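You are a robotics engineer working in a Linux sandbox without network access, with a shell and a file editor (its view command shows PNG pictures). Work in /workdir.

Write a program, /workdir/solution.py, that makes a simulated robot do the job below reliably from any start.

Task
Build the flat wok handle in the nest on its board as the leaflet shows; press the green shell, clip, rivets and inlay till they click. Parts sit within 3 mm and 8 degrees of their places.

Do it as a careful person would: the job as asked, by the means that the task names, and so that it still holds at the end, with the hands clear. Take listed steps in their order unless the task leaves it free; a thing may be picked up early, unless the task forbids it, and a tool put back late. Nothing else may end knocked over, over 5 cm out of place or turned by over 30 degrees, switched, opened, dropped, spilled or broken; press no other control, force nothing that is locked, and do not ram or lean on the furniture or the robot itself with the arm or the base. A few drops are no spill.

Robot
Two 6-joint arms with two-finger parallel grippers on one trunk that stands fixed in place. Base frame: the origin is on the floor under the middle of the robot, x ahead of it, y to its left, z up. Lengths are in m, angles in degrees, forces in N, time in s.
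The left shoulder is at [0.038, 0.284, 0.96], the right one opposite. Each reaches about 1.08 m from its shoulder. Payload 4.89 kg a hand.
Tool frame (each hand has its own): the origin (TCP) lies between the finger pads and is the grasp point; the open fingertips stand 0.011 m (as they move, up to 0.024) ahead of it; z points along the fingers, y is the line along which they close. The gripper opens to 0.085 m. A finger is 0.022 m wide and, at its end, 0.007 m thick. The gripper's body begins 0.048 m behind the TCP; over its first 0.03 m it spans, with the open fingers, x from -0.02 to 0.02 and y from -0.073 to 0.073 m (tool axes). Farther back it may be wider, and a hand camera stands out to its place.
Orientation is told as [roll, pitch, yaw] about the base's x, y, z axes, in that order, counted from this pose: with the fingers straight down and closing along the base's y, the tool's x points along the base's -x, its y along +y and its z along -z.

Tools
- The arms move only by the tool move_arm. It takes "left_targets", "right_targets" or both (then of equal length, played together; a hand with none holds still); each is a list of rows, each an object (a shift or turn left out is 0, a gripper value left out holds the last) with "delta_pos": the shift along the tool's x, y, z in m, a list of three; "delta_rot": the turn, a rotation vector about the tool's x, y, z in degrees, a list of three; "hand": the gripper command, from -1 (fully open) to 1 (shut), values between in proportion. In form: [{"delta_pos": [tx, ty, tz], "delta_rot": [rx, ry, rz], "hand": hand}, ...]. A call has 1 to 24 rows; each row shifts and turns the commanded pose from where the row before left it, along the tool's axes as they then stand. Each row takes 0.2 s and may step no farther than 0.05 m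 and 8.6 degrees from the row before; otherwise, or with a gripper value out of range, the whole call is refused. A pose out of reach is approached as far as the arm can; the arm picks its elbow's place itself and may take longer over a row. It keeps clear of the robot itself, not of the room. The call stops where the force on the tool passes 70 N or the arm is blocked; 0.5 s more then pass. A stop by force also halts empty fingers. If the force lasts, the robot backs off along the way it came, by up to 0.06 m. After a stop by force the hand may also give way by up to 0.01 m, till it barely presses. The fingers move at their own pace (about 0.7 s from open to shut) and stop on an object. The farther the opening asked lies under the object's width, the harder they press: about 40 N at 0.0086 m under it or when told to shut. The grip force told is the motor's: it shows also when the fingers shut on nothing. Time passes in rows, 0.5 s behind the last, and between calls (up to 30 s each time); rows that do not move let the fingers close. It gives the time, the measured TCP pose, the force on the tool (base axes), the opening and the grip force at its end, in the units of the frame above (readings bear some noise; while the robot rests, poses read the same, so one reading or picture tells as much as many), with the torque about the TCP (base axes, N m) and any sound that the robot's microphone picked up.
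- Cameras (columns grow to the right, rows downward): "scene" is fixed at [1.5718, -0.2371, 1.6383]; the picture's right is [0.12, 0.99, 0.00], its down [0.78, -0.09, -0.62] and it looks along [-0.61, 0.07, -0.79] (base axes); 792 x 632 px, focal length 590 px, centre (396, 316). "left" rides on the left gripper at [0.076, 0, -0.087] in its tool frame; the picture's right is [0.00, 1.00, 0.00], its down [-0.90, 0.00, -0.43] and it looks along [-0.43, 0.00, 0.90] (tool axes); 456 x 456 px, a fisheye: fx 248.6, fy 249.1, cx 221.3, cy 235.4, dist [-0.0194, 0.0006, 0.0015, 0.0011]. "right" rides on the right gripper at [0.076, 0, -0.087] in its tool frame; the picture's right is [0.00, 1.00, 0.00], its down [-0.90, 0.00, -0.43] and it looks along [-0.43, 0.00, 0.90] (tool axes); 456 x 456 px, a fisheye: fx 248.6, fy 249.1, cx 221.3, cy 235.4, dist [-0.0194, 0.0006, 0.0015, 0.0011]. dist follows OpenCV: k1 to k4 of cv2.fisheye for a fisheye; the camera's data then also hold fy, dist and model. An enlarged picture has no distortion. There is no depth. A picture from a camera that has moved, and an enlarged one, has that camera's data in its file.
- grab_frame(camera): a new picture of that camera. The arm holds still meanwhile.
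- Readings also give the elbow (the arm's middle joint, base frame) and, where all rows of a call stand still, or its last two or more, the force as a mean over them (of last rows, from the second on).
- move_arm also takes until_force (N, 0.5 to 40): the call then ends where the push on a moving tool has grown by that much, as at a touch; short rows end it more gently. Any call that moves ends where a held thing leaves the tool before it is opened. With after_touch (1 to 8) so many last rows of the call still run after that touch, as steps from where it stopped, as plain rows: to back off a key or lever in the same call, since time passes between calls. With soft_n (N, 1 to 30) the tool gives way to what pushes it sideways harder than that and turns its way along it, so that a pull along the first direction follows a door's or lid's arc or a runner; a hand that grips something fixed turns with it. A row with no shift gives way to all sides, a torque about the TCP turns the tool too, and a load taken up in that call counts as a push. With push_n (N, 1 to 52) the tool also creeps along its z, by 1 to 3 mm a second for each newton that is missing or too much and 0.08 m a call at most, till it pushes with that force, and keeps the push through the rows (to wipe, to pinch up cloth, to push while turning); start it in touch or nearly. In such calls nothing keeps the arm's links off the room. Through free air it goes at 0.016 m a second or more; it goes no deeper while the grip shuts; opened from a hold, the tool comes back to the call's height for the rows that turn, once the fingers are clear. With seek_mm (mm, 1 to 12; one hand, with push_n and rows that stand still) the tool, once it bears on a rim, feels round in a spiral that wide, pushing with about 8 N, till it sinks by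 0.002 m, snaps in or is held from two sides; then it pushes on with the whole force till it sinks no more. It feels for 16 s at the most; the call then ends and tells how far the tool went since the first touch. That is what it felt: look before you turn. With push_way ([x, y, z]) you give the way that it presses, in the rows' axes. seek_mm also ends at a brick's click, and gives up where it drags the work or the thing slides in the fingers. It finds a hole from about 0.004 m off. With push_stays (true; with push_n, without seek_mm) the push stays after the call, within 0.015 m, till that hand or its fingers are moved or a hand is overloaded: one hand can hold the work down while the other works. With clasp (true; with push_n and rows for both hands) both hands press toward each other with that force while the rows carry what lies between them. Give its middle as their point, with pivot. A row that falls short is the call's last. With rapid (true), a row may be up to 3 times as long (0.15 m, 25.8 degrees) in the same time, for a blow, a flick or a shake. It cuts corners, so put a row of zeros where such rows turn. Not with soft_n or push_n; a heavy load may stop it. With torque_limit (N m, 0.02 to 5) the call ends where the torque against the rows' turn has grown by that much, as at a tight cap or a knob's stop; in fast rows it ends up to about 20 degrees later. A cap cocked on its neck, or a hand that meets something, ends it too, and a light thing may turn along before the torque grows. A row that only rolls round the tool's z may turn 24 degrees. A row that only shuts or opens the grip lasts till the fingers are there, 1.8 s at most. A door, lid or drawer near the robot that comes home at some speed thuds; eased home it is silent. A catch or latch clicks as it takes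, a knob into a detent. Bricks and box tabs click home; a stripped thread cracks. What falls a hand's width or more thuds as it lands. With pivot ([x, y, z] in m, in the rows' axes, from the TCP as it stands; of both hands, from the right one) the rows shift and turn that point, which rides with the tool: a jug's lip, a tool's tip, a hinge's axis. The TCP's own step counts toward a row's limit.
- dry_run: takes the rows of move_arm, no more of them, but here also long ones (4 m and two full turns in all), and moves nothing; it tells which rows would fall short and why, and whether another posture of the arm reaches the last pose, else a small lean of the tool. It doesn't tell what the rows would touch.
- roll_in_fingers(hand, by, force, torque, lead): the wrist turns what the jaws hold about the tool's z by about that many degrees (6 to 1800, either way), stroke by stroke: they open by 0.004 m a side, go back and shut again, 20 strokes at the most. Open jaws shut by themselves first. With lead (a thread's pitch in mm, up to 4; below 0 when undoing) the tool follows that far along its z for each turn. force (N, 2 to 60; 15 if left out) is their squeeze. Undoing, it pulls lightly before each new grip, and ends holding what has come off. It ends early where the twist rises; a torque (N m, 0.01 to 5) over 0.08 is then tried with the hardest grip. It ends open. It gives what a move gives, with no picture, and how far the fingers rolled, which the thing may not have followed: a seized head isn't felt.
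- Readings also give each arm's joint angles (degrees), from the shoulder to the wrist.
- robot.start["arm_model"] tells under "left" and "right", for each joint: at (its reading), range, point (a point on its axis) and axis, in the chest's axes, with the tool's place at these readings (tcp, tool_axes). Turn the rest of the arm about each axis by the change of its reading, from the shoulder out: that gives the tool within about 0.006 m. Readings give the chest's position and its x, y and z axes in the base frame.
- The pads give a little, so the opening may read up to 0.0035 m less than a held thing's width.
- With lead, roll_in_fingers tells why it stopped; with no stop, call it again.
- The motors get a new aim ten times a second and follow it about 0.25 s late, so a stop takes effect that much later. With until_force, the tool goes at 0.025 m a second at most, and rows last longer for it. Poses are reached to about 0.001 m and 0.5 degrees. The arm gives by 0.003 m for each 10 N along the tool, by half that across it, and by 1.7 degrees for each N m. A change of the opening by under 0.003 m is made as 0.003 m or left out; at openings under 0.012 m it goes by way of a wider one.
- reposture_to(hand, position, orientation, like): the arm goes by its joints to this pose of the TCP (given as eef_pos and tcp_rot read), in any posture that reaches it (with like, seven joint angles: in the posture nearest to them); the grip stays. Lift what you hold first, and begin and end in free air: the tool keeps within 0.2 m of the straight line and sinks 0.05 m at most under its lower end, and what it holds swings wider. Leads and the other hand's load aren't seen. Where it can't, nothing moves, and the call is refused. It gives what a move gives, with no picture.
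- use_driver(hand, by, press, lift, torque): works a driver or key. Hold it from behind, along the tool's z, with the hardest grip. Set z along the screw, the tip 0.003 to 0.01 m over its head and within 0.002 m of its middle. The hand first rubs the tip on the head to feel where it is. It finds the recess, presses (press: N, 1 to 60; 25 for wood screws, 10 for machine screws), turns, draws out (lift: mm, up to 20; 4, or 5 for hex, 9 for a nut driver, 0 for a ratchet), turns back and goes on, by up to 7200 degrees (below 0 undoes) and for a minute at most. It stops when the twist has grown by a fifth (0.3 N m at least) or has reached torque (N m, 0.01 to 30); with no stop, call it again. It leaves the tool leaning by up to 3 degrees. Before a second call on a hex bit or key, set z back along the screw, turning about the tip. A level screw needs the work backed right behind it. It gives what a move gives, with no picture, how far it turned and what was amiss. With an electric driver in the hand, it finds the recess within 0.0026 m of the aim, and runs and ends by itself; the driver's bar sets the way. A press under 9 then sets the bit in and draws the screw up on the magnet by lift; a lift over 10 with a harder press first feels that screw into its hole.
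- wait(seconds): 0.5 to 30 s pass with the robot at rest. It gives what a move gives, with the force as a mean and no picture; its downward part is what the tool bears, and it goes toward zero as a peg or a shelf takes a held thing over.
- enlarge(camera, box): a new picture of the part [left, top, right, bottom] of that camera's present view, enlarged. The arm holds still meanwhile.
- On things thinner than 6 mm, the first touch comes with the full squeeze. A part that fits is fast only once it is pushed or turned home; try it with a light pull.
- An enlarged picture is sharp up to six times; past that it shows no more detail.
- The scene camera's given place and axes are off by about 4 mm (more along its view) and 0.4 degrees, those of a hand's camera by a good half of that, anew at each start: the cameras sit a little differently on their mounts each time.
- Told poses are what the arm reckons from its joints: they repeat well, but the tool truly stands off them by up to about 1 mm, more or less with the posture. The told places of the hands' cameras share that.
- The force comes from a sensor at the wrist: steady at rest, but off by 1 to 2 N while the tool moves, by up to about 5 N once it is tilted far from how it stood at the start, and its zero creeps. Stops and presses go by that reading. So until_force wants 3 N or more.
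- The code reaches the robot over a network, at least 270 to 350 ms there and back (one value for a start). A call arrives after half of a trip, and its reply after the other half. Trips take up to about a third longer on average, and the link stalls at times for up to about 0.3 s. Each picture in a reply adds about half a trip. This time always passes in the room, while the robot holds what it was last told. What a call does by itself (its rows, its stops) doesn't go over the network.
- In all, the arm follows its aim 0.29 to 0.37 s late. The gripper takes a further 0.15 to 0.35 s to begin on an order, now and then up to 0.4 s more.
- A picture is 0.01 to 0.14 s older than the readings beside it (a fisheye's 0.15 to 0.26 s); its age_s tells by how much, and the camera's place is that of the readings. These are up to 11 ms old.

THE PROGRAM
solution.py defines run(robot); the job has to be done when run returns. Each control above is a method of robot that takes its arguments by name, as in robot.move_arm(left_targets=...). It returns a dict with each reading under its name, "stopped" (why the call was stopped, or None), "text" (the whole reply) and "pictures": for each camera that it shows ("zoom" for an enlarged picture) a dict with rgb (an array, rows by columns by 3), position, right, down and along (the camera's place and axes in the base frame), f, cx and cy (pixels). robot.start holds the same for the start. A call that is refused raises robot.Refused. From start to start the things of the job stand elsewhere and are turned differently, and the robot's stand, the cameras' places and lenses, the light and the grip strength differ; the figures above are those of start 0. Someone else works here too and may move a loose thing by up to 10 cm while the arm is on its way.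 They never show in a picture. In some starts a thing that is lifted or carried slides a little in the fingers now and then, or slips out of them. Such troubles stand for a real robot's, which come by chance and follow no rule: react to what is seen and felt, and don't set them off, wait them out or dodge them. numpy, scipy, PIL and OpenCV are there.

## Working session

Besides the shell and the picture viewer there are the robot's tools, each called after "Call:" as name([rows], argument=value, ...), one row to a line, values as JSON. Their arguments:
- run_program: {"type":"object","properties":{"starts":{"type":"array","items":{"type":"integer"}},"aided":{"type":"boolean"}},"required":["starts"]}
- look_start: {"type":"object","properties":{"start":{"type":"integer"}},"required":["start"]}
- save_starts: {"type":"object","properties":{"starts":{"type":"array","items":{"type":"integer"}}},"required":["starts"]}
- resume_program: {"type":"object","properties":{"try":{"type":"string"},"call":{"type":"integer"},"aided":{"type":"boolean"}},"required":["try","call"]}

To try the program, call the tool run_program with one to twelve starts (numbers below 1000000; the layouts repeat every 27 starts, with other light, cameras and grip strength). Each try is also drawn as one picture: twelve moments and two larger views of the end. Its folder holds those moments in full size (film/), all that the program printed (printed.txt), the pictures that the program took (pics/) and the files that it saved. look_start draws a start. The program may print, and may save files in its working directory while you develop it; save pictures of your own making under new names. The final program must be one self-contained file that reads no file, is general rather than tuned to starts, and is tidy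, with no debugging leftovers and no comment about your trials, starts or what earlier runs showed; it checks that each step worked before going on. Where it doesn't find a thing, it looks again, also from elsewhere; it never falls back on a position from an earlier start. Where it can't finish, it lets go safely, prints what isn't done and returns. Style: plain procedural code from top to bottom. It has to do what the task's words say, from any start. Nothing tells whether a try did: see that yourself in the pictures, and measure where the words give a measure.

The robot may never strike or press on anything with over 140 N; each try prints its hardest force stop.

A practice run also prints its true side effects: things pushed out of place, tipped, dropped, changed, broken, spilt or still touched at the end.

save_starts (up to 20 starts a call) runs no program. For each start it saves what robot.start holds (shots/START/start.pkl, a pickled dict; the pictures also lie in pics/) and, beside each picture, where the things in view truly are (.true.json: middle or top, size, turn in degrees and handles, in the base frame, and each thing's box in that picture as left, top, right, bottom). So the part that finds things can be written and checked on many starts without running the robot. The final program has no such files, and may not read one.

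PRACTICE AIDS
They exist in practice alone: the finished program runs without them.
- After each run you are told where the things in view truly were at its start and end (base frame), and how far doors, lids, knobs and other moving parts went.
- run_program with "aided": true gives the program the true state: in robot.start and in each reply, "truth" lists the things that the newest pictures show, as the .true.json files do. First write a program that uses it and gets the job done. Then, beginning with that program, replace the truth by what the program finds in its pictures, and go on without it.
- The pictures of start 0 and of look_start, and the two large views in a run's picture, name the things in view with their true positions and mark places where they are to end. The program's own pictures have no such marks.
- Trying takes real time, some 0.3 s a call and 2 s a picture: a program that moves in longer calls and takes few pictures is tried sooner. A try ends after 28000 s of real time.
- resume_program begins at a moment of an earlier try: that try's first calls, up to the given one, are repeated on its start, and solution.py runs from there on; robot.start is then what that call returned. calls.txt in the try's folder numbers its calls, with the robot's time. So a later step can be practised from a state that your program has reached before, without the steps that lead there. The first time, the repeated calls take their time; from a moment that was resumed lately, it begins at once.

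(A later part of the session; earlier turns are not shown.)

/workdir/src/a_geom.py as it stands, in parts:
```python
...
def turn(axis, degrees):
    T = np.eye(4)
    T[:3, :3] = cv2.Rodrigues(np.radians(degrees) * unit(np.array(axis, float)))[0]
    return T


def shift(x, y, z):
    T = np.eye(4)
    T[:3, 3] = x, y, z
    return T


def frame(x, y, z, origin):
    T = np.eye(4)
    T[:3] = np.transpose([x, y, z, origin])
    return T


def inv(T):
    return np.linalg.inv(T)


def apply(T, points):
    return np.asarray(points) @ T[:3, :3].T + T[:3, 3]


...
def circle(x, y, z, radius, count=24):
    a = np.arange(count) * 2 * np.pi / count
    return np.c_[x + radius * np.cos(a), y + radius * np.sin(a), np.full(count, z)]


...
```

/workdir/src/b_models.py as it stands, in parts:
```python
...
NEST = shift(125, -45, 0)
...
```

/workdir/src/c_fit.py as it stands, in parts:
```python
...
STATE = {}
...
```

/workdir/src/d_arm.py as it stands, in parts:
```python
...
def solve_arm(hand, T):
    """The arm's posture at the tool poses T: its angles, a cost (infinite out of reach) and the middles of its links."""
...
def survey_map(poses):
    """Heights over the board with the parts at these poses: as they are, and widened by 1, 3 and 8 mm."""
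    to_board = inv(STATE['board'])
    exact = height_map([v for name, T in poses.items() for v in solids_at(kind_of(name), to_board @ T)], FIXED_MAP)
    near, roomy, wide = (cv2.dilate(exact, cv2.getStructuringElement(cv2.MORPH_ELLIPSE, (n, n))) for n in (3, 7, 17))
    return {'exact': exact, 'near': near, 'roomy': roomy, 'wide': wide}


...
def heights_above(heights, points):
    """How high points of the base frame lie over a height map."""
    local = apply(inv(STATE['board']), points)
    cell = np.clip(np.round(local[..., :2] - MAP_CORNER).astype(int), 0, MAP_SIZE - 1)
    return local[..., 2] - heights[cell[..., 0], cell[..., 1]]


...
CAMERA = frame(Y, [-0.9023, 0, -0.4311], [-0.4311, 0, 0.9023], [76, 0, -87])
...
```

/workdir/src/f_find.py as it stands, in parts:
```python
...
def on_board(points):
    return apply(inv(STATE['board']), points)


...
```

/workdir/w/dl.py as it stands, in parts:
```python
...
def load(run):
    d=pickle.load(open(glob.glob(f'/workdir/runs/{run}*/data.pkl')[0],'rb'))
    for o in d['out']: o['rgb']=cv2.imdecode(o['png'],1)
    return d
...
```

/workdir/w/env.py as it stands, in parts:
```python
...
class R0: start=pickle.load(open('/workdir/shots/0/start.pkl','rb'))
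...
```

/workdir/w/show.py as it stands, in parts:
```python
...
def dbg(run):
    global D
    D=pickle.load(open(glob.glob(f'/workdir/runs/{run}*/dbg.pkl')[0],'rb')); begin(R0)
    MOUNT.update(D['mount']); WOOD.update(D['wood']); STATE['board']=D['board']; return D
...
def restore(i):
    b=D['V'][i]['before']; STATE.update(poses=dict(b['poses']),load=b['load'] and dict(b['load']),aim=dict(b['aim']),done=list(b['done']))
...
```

```bash
cd /workdir && cat > w/lg.sh <<'E'
#!/bin/bash
# lg.sh RUN from to  (clock range)
f=$(ls -d /workdir/runs/$1*)/log.txt; [ -f $f ] || f=$(ls -d /workdir/runs/$1*)/printed.txt
awk -v a=${2:-0} -v b=${3:-99999} '/^\[/{s=$0; sub(/^\[ */,"",s); split(s,p," "); t=p[1]+0} t>=a && t<=b' $f | sed -E 's/^\[ *([0-9]+) +[0-9]+ +[0-9]+ (v[0-9]+)\]/\1 \2/; s/stopped in row ([0-9]+) \((left|right) hand\): touch; the commanded pose now? */touch/; s/\{.until_force.: [0-9]+\} //; s/ \[\]//; s/-0\.0/0/g; s/ 0\.0/ 0/g' | cut -c1-${W:-170}
E
chmod +x w/lg.sh; w/lg.sh 013_start34 320 520 | grep -v "plan rivet.*None"
```

```text
325 v59     > touch[] F (0.6 0.5 0.9)
325 v59   creep left 3.3 F (0.6 0.5 0.9) gap 0
327 v59     > {'push_n': 24} None ['heard: snap'] F (-4.8 -1.5 22.8)
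328 v59 press green True
334 v61 confirm green True 0.53 misfit (0.9 -0.2 0.5)(-0.8 0.5 -0.2)
334 v61 DONE green
343 v63 confirm clip True 0.82 (0.4 94.9 5.0) tilt 90
343 v63 plan clip 2 (0.3, 0) None
343 v63 plan clip 24 (1, 0) left cost 8.1 w 41+7.0/7.0 lean 30>60 grip (1.5 0 23.2)
362 v64   creep left 0 F (0.2 -1.0 -0.3) gap 55.1
364 v64   picked gap 40.9 seen 0.80 off (-0.7 0.8 0)
372 v65   load (8.1 8.8) moved (-2.5 0 2.1) (-0.1 -1.7 0.1) SLID
377 v65     > None ['the left forearm leant on something, up to 68 N', 'hardest press of base, trunk or arm so far: 68 N'] F (-0.1 -0.3 -2.2)
377 v65   creep left 0 F (-0.1 -0.3 -2.2) gap 40.9
378 v65     > {} None ['the left forearm leant on something, up to 68 N', 'hardest press of base, trunk or arm so far: 68 N'] F (0.2 -0.9 -1.9)
379 v65     > {} None ['the left forearm leant on something, up to 66 N', 'hardest press of base, trunk or arm so far: 68 N'] F (0.3 -1.3 -1.9)
382 v65     > {} None ['hardest press of base, trunk or arm so far: 68 N'] F (0.7 -0.6 0.1)
385 v66     > {} None ['hardest press of base, trunk or arm so far: 68 N'] F (-0.1 -0.2 -0.4)
385 v67 confirm clip True 0.74 (-17.3 21.3 10.9) tilt 0
385 v67 plan clip 2 (0.3, 0) right cost 2.4 w 41+7.0/7.0 lean 0>0 grip (0 0 15.2)
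388 v67     > {} None ['hardest press of base, trunk or arm so far: 68 N'] F (0.1 0.7 0.1)
393 v67     > {} None ['hardest press of base, trunk or arm so far: 68 N'] F (0.1 -0.5 0.5)
397 v67     > {} None ['hardest press of base, trunk or arm so far: 68 N'] F (0.0 0.8 0.2)
399 v68     > {} None ['hardest press of base, trunk or arm so far: 68 N'] F (0.2 0.9 0.5)
402 v68     > None ['hardest press of base, trunk or arm so far: 68 N'] F (0.3 0.6 0.4)
402 v68   creep left 0 F (0.3 0.6 0.4) gap 54.8
405 v68     > {} None ['hardest press of base, trunk or arm so far: 68 N'] F (0.0 0.9 0.3)
406 v68     > {} None ['hardest press of base, trunk or arm so far: 68 N'] F (0.1 0.1 -0.5)
406 v68   picked gap 40.9 seen 0.75 off (0.9 -1.3 0)
408 v68     > {} None ['hardest press of base, trunk or arm so far: 68 N'] F (0.6 0.7 0)
408 v69   load (7.6 7.8) moved (0.7 0 0) (0.1 -1.4 -0.1) 
408 v69   handle 0.61 (-0.1 0) 09
410 v69     > {} None ['hardest press of base, trunk or arm so far: 68 N'] F (-0.1 0.8 0)
410 v70   load (6.1 6.3) moved (0.7 0.1 0) (0.1 -1.0 -0.1) 
410 v70   handle 0.58 (0.5 -0.4) 04
416 v70     > touch['hardest press of base, trunk or arm so far: 68 N'] F (0.6 1.2 1.4)
416 v70   creep left 6.1 F (0.6 1.2 1.4) gap 40.9
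418 v70     > {} None ['hardest press of base, trunk or arm so far: 68 N'] F (0.2 0.8 0.5)
419 v70     > {} None ['hardest press of base, trunk or arm so far: 68 N'] F (0.9 0.4 -0.4)
422 v70     > {} None ['hardest press of base, trunk or arm so far: 68 N'] F (0.3 0.6 0.5)
425 v71     > {} None ['hardest press of base, trunk or arm so far: 68 N'] F (0.3 1.2 -0.4)
425 v72   handle 0.47 (-0.4 0.5) 0.12
425 v72 confirm clip True 0.65 misfit (1.1 1.3 1.6)(1.1 -0.2 1.3)
429 v72     > {} None ['hardest press of base, trunk or arm so far: 68 N'] F (0.9 0.8 -0.1)
432 v72     > {} None ['hardest press of base, trunk or arm so far: 68 N'] F (0.3 0.4 -0.4)
435 v72     > touch['hardest press of base, trunk or arm so far: 68 N'] F (0.1 0.4 1.1)
435 v72   creep left 3.0 F (0.1 0.4 1.1) gap 0
438 v72     > {'push_n': 24} None ['heard: snap', 'hardest press of base, trunk or arm so far: 68 N'] F (-6.2 -1.7 23.7)
439 v72     > {} None ['hardest press of base, trunk or arm so far: 68 N'] F (0.3 1.0 -0.5)
439 v72 press clip True
441 v72     > {} None ['hardest press of base, trunk or arm so far: 68 N'] F (0.3 -0.1 -0.1)
443 v73     > {} None ['hardest press of base, trunk or arm so far: 68 N'] F (-0.2 1.5 0.3)
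443 v74   handle 0.42 (0 0.3) -0.19
443 v74 confirm clip True 0.70 misfit (1.2 0.7 1.3)(1.2 -0.1 0.7)
443 v74 DONE clip
448 v74     > {} None ['hardest press of base, trunk or arm so far: 68 N'] F (0.6 0.2 -0.3)
450 v75     > {} None ['hardest press of base, trunk or arm so far: 68 N'] F (-0.2 0.9 -0.6)
450 v76 confirm rivet 1 True 0.57 (-152.2 -27.8 6.5) tilt 94
450 v76 plan rivet 1 24 (3, 0) right cost 8.8 w 12+7.0/7.0 lean 14>80 grip (11.9 0 24.8)
456 v76     > {} None ['hardest press of base, trunk or arm so far: 68 N'] F (-0.1 0.8 0.2)
459 v76     > {} None ['hardest press of base, trunk or arm so far: 68 N'] F (-0.2 0.1 0)
461 v77     > {} None ['hardest press of base, trunk or arm so far: 68 N'] F (-0.5 0.8 -0.3)
465 v77     > touch['hardest press of base, trunk or arm so far: 68 N'] F (1.8 0.4 2.0)
465 v77   creep left 2.5 F (1.8 0.4 2.0) gap 26.1
466 v77     > {} None ['hardest press of base, trunk or arm so far: 68 N'] F (-0.4 0.2 -0.1)
468 v77     > {} None ['hardest press of base, trunk or arm so far: 68 N'] F (-1.2 0.7 3.0)
rivet 1: the fingers did not get hold of it
469 v77     > {} None ['hardest press of base, trunk or arm so far: 68 N'] F (-0.5 0.1 0.1)
471 v77     > {} None ['hardest press of base, trunk or arm so far: 68 N'] F (-0.1 0.6 0.1)
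473 v77     > {} None ['hardest press of base, trunk or arm so far: 68 N'] F (0.1 0.2 0.3)
476 v78     > {} None ['hardest press of base, trunk or arm so far: 68 N'] F (-0.6 0.5 0)
476 v79 confirm rivet 1 True 0.57 (-151.9 -29.2 6.4) tilt 94
476 v79 plan rivet 1 24 (3, 0) right cost 9.8 w 12+4.5/7.0 lean 14>80 grip (11.9 0 24.8)
483 v79     > {} None ['hardest press of base, trunk or arm so far: 68 N'] F (0.4 1.0 0.5)
486 v79     > {} None ['hardest press of base, trunk or arm so far: 68 N'] F (0.2 -0.2 0.4)
488 v80     > {} None ['hardest press of base, trunk or arm so far: 68 N'] F (-0.1 0.5 0.8)
491 v80     > None ['hardest press of base, trunk or arm so far: 68 N'] F (-0.1 0.3 0.5)
491 v80   creep left 0 F (-0.1 0.3 0.5) gap 20.9
493 v80     > {} None ['hardest press of base, trunk or arm so far: 68 N'] F (-0.4 0.7 0)
494 v80     > {} None ['hardest press of base, trunk or arm so far: 68 N'] F (-0.3 0.6 -0.3)
494 v80   picked gap 10.7 seen 0.64 off (0.3 0 0)
500 v80     > {} None ['hardest press of base, trunk or arm so far: 68 N'] F (1.3 -0.3 1.8)
501 v80     > {} None ['hardest press of base, trunk or arm so far: 68 N'] F (1.3 0.1 1.8)
501 v81   load (3.4 3.4) moved (0.8 0 0) (0.0 0.2 0) 
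501 v81   handle 0.51 (0.3 -0.8) 0.14
504 v81     > {} None ['hardest press of base, trunk or arm so far: 68 N'] F (1.4 -0.4 1.8)
504 v82   load (3.0 3.0) moved (0.7 0 0) (0 0.2 0) 
504 v82   handle 0.22 (0.1 -1.3) 0.16
506 v82     > {} None ['hardest press of base, trunk or arm so far: 68 N'] F (1.4 -0.4 2.1)
508 v82     > touch['hardest press of base, trunk or arm so far: 68 N'] F (1.6 0.1 3.4)
508 v82   creep left 8.8 F (1.6 0.1 3.4) gap 10.7
509 v82     > {} None ['hardest press of base, trunk or arm so far: 68 N'] F (0.9 -0.5 1.5)
510 v82     > {} stopped in row 2 (right hand): the held thing left the tool; ['hardest press of base, trunk or arm so far: 68 N'] F (1.4 -0.1 1.2)
rivet 1: it is not seen in the fingers
513 v83     > {} None ['hardest press of base, trunk or arm so far: 68 N'] F (1.6 -0.6 0.6)
514 v83     > {} None ['hardest press of base, trunk or arm so far: 68 N'] F (1.3 -0.2 1.6)
518 v83     > {} None ['hardest press of base, trunk or arm so far: 68 N'] F (0.4 0.7 0.4)
```

```bash
cd /workdir && ls runs/013_start34/film; cat > w/c2.py <<'E'
exec(open('/workdir/w/show.py').read().split("if __name__")[0])
dbg('013_start34')
restore(65); T=STATE['aim']['left']; T=D['V'][65]['told']@inv(CAMERA)
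print(T); a=solve_arm('left',T); print(a['angles'],a['cost']); print(a['links']); print(on_board(a['links']))
print(STATE['shoulder'])
maps=survey_map(STATE['poses']); print(heights_above(maps['wide'],a['links']))
E
python w/c2.py; python w/show.py 013_start34 64,65,76,77,80-83 400
```

```text
00_0s.png
01_24s.png
02_57s.png
03_113s.png
04_144s.png
05_183s.png
06_217s.png
07_274s.png
08_343s.png
09_429s.png
10_536s.png
11_637s.png
[[  0.47  -0.85   0.23 705.54]
 [ -0.85  -0.51  -0.13  64.64]
 [  0.23  -0.13  -0.97 829.86]
 [  0.     0.     0.     1.  ]]
[ -17.35  -14.83   -3.22 -137.69] 0.0
[[ 650.58   96.08 1063.43]
 [ 604.45  110.49 1050.64]
 [ 558.31  124.91 1037.84]
 [ 578.15  188.38 1037.84]
 [ 597.98  251.86 1037.84]
 [ 555.26  265.21 1075.97]
 [ 512.53  278.56 1114.1 ]
 [ 455.57  296.36 1164.94]]
[[-202.79  -32.42  304.43]
 [-245.61  -54.86  291.64]
 [-288.42  -77.29  278.84]
 [-319.29  -18.39  278.84]
 [-350.15   40.51  278.84]
 [-389.8    19.74  316.97]
 [-429.45   -1.04  355.1 ]
 [-482.31  -28.74  405.94]]
{'left': array([ 59.83, 420.02, 960.1 ]), 'right': array([  60.17, -419.98,  960.1 ])}
[304.43 291.64 287.84 287.84 287.84 325.97 364.1  414.94]
```

View /workdir/runs/013_start34/film.png

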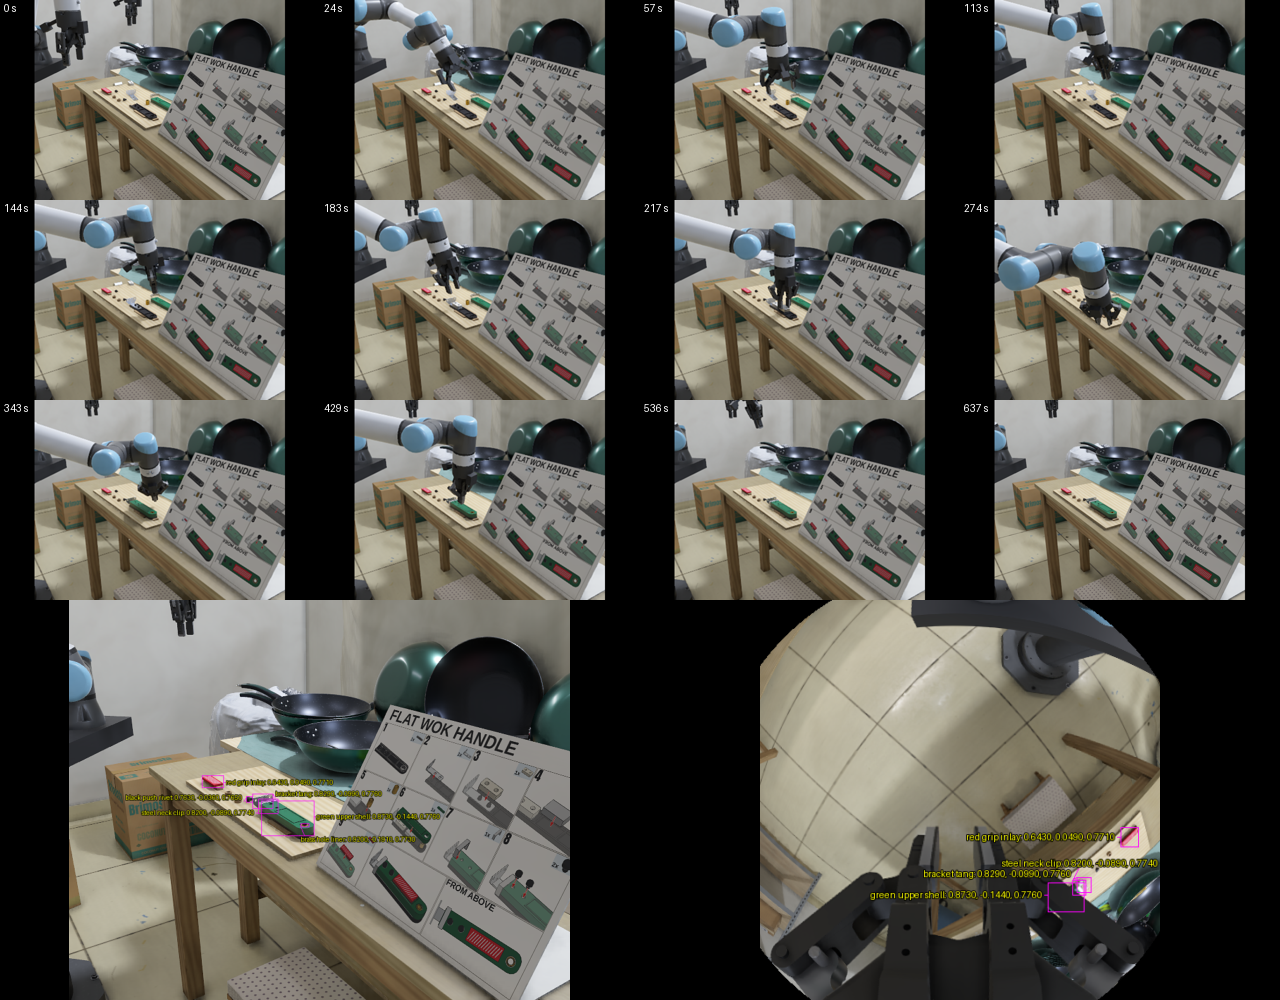

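View /workdir/w/a.png

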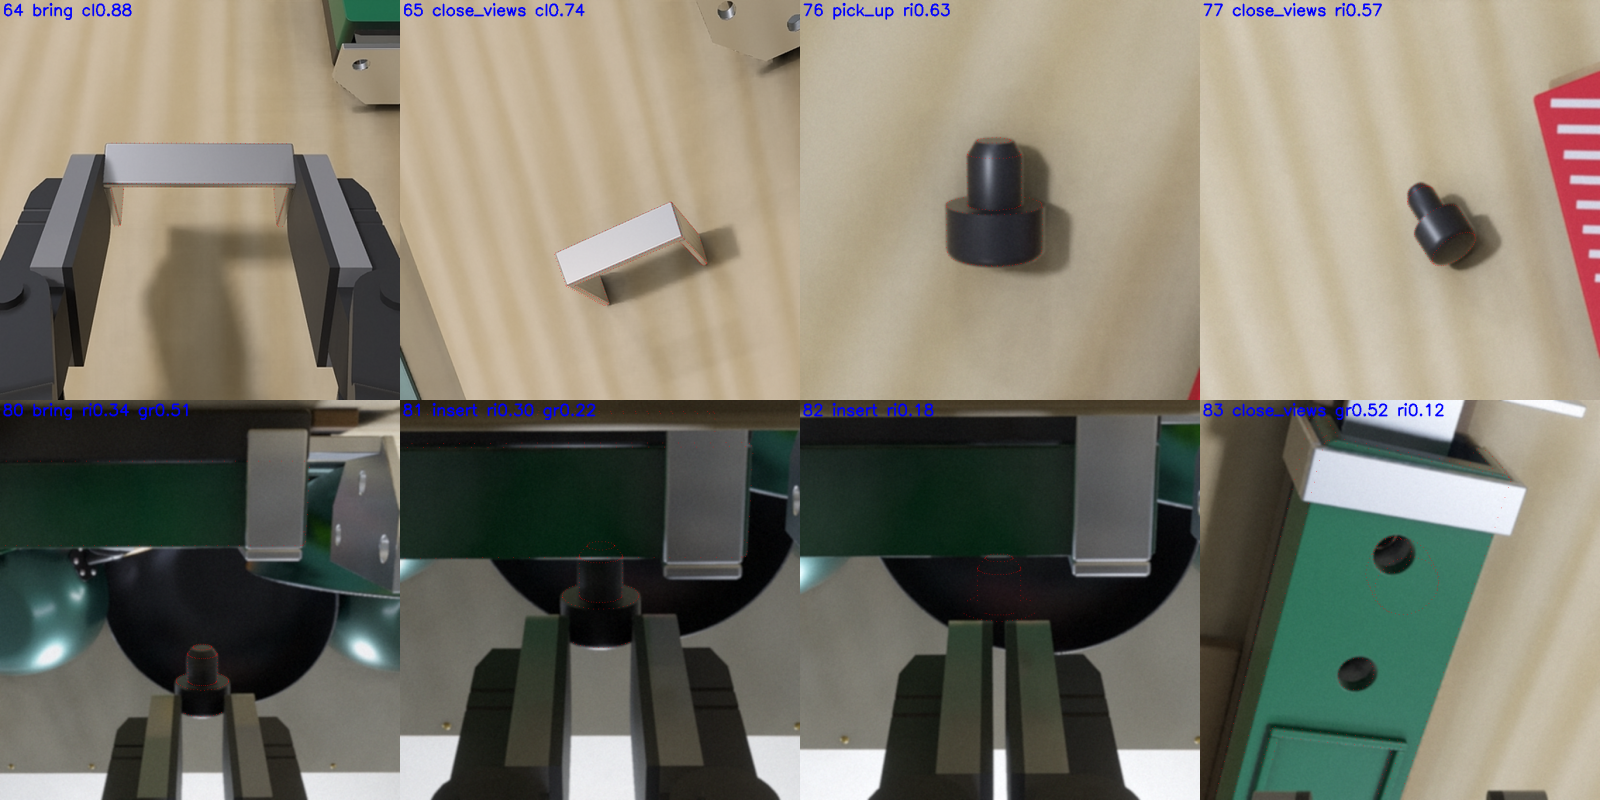

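```bash
cd /workdir && cat > w/c2.py <<'E'
exec(open('/workdir/w/show.py').read().split("if __name__")[0])
dbg('013_start34')
for i in (63,64):
    restore(i); T=D['V'][i]['told']@inv(CAMERA)
    print(T); a=solve_arm('left',T); print(a['angles'],a['cost']); print(np.c_[a['links'],on_board(a['links'])])
    maps=survey_map(STATE['poses']); print(heights_above(maps['wide'],a['links']))
print(R0.start['arm_model']['left'])
E
python w/c2.py; sed -n '150,185p' runs/013_start34/calls.txt | tr '\n' ';'; ls runs/013_start34/pics | tail -5; ls runs/013_start34/pics | wc -l
```

```text
[[ -0.5    0.81   0.3  864.6 ]
 [  0.71   0.58  -0.4   66.61]
 [ -0.5    0.01  -0.87 826.7 ]
 [  0.     0.     0.     1.  ]]
[ -9.37 -22.44 -20.49  41.06] 0.0
[[ 793.02  164.28 1036.23 -150.32  116.53  277.23]
 [ 747.42  171.8  1017.14 -187.88   89.6   258.14]
 [ 701.82  179.32  998.06 -225.44   62.67  239.06]
 [ 712.65  244.94  998.06 -264.19  116.71  239.06]
 [ 723.47  310.55  998.06 -302.94  170.76  239.06]
 [ 674.73  318.59 1029.95 -343.09  141.97  270.95]
 [ 625.99  326.63 1061.84 -383.23  113.19  302.84]
 [ 561.    337.35 1104.36 -436.76   74.8   345.36]]
[277.23 258.14 239.06 248.06 248.06 279.95 311.84 354.36]
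[[  0.36  -0.71   0.61 802.27]
 [ -0.35  -0.71  -0.61  15.6 ]
 [  0.87   0.    -0.5  805.57]
 [  0.     0.     0.     1.  ]]
[ -11.45  -55.25  -28.63 -161.82] 0.3886706189708861
[[ 654.24  163.91  926.63 -248.18   18.12  167.63]
 [ 626.31  169.57  885.54 -271.93    2.37  126.54]
 [ 598.38  175.22  844.46 -295.68  -13.38   85.46]
 [ 611.58  240.4   844.46 -332.43   42.03   85.46]
 [ 624.78  305.58  844.46 -369.19   97.45   85.46]
 [ 593.91  311.83  894.11 -395.45   80.04  135.11]
 [ 563.03  318.09  943.76 -421.7    62.62  184.76]
 [ 521.86  326.43 1009.95 -456.7    39.4   250.95]]
[167.63 135.54  94.46  94.46  94.46 144.11 193.76 259.95]
{'at': [9.09, 10.27, 0.0, 87.62, 97.93, 90.02, 9.08], 'range': [[-170.0, 170.0], [-95.0, 112.0], [0.0, 0.0], [2.0, 164.0], [-66.0, 273.0], [-170.0, 170.0], [-175.0, 175.0]], 'point': [[0.06, 0.42, 0.0], [0.0382, 0.2837, 0.0], [0.0382, 0.2837, 0.0], [0.1337, 0.4011, 0.4182], [0.5171, 0.3397, 0.3644], [0.497, 0.2143, 0.3644], [0.5959, 0.1986, 0.2644]], 'axis': [[0.0, 0.0, -1.0], [0.158, 0.9874, 0.0], [0.0, 0.0, 0.0], [0.158, 0.9874, 0.0], [-0.158, -0.9874, 0.0], [0.9874, -0.158, 0.0007], [-0.0008, -0.0003, 1.0]], 'slides': [False, False, False, False, False, False, False], 'tcp': [0.596, 0.1986, 0.1224], 'tool_axes': [[-1.0, 0.0003, -0.0008], [0.0003, 1.0, 0.0003], [0.0008, 0.0003, -1.0]]}
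150 313.3 s enlarge;151 316.3 s move_arm;152 316.7 s enlarge;153 319.6 s move_arm;154 321.9 s move_arm;155 324.8 s move_arm;156 327.3 s move_arm;157 328.5 s move_arm;158 330.6 s move_arm;159 330.9 s enlarge;160 333.9 s move_arm;161 334.3 s enlarge;162 338.9 s move_arm;163 339.3 s enlarge;164 342.8 s move_arm;165 343.2 s enlarge;166 346.8 s move_arm;167 352.1 s move_arm;168 356.2 s move_arm;169 356.6 s enlarge;170 358.2 s move_arm;171 361.7 s move_arm;172 363.4 s move_arm;173 364.5 s move_arm;174 370.6 s move_arm;175 371.7 s move_arm;176 372.1 s enlarge;177 373.7 s move_arm;178 376.7 s move_arm;179 378.2 s move_arm;180 379.4 s move_arm;181 382.5 s move_arm;182 382.8 s enlarge;183 384.8 s move_arm;184 385.1 s enlarge;185 388.1 s move_arm;330_zoom.png
333_zoom.json
333_zoom.png
335_zoom.json
335_zoom.png
224
```

```bash
cd /workdir && cat > w/c3.py <<'E'
exec(open('/workdir/w/show.py').read().split("if __name__")[0])
import json
ims=[]
for s in (7,0,3,12,16,21):
    st=pickle.load(open(f'/workdir/shots/{s}/start.pkl','rb')); p=st['pictures']['scene']
    tr=[json.load(open(f)) for f in glob.glob(f'/workdir/shots/{s}/**/*.true.json',recursive=True)]
    things=[t for x in tr for t in (x if isinstance(x,list) else x['things'])]
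    low=[t for t in things if 'lower' in t['name']][0]
    B=shift(1000*low['middle'][0],1000*low['middle'][1],759)@turn(Z,-45)@inv(NEST)
    im=cv2.resize(np.array(p['rgb'],np.uint8)[...,::-1].copy(),None,fx=1,fy=1)
    C=frame(p['right'],p['down'],p['along'],1000*np.array(p['position']))
    for q,c in (((-369,97,60),(0,0,255)),((-369,97,-9),(255,0,0)),((-421,62,160),(0,0,255)),((-296,-13,60),(0,255,0))):
        v=apply(inv(C)@B,q); u=v[:2]/v[2]*p['f']+[p['cx'],p['cy']]
        cv2.circle(im,(int(u[0]),int(u[1])),int(p['f']*(55 if q[2]>0 else 5)/v[2]),c,1)
    ims.append(im)
cv2.imwrite('/workdir/w/a.png',np.vstack([np.hstack(ims[i:i+2]) for i in (0,2,4)]))
E
python w/c3.py
```

```text
Traceback (most recent call last):
  File "/workdir/w/c3.py", line 9, in <module>
    B=shift(1000*low['middle'][0],1000*low['middle'][1],759)@turn(Z,-45)@inv(NEST)
                 ~~~^^^^^^^^^^
KeyError: 'middle'
```

View /workdir/w/a.png

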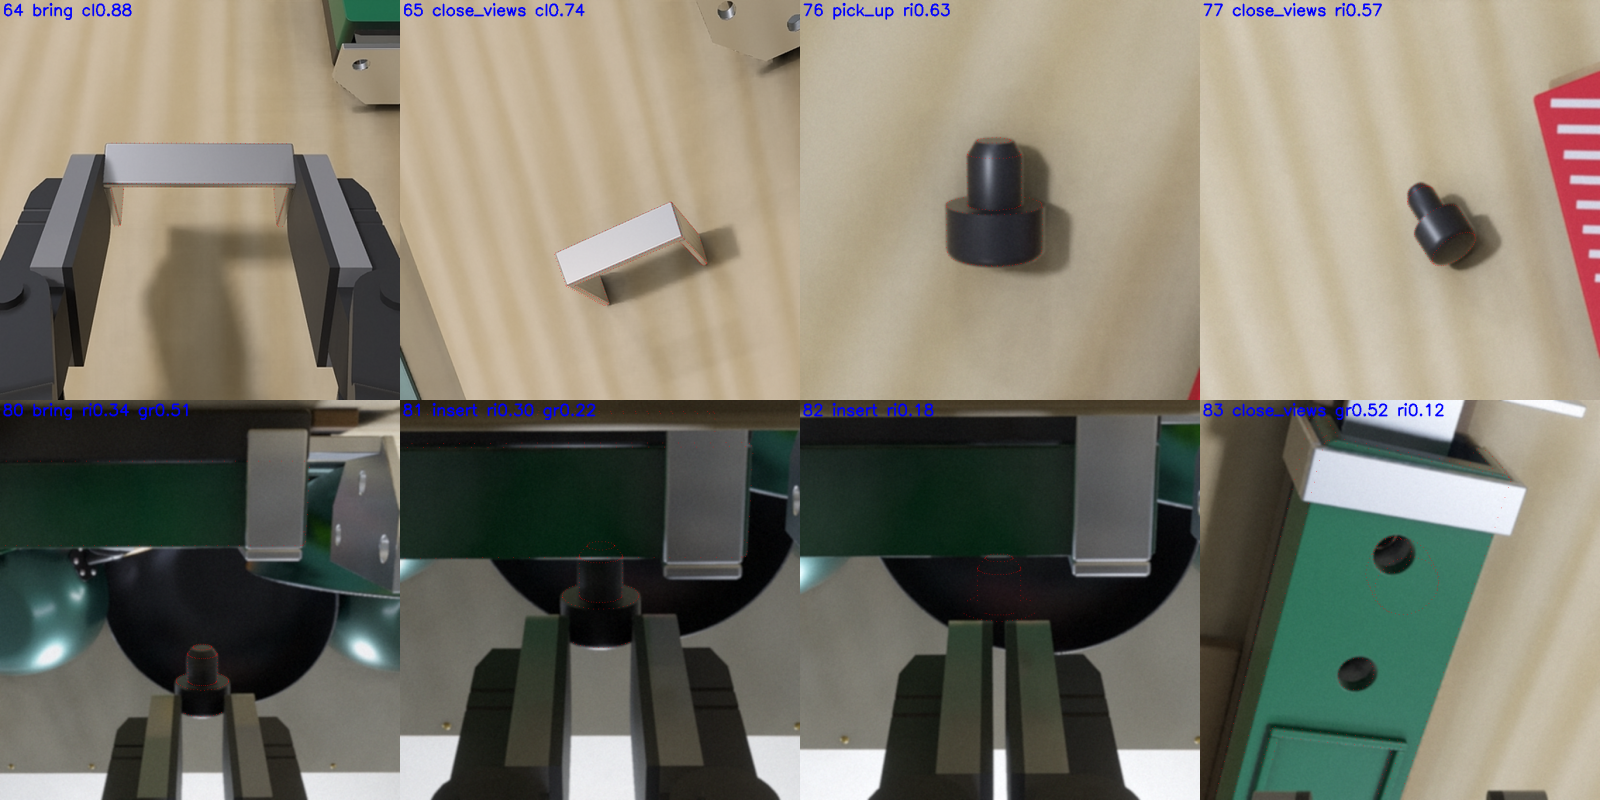

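```bash
cd /workdir && python - <<'E'
import json,glob
x=json.load(open(glob.glob('/workdir/shots/7/**/*.true.json',recursive=True)[0]))
t=(x if isinstance(x,list) else x['things']); print([u for u in t if 'lower' in u['name']])
E
sed -i "s/low=\[t for t in things if 'lower' in t\['name'\]\]\[0\]/low=[t for t in things if 'lower' in t['name']][0]; low['middle']=[v for k,v in low.items() if k.startswith(('mid','cent','top'))][0]/" w/c3.py; python w/c3.py
```

```text
[{'name': 'black lower shell', 'centre': [0.873, -0.145, 0.766], 'size': [0.166, 0.036, 0.014], 'yaw': -45.0, 'tilt': 0, 'foot_top_z': [0.759, 0.773], 'box': [418, 365, 514, 415]}]Traceback (most recent call last):
  File "/workdir/w/c3.py", line 8, in <module>
    low=[t for t in things if 'lower' in t['name']][0]; low['middle']=[v for k,v in low.items() if k.startswith(('mid','cent','top'))][0]
        ~~~~~~~~~~~~~~~~~~~~~~~~~~~~~~~~~~~~~~~~~~~^^^
IndexError: list index out of range
```

```bash
cd /workdir && sed -i "s/    low=\[t for/    if not any('lower' in t['name'] for t in things) or len(ims)==4: continue\n    low=[t for/; s/(7,0,3,12,16,21)/(7,0,3,12,16,21,5,8,9)/; s/for i in (0,2,4)/for i in (0,2)/" w/c3.py && python w/c3.py
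```

```text
(no output)
```

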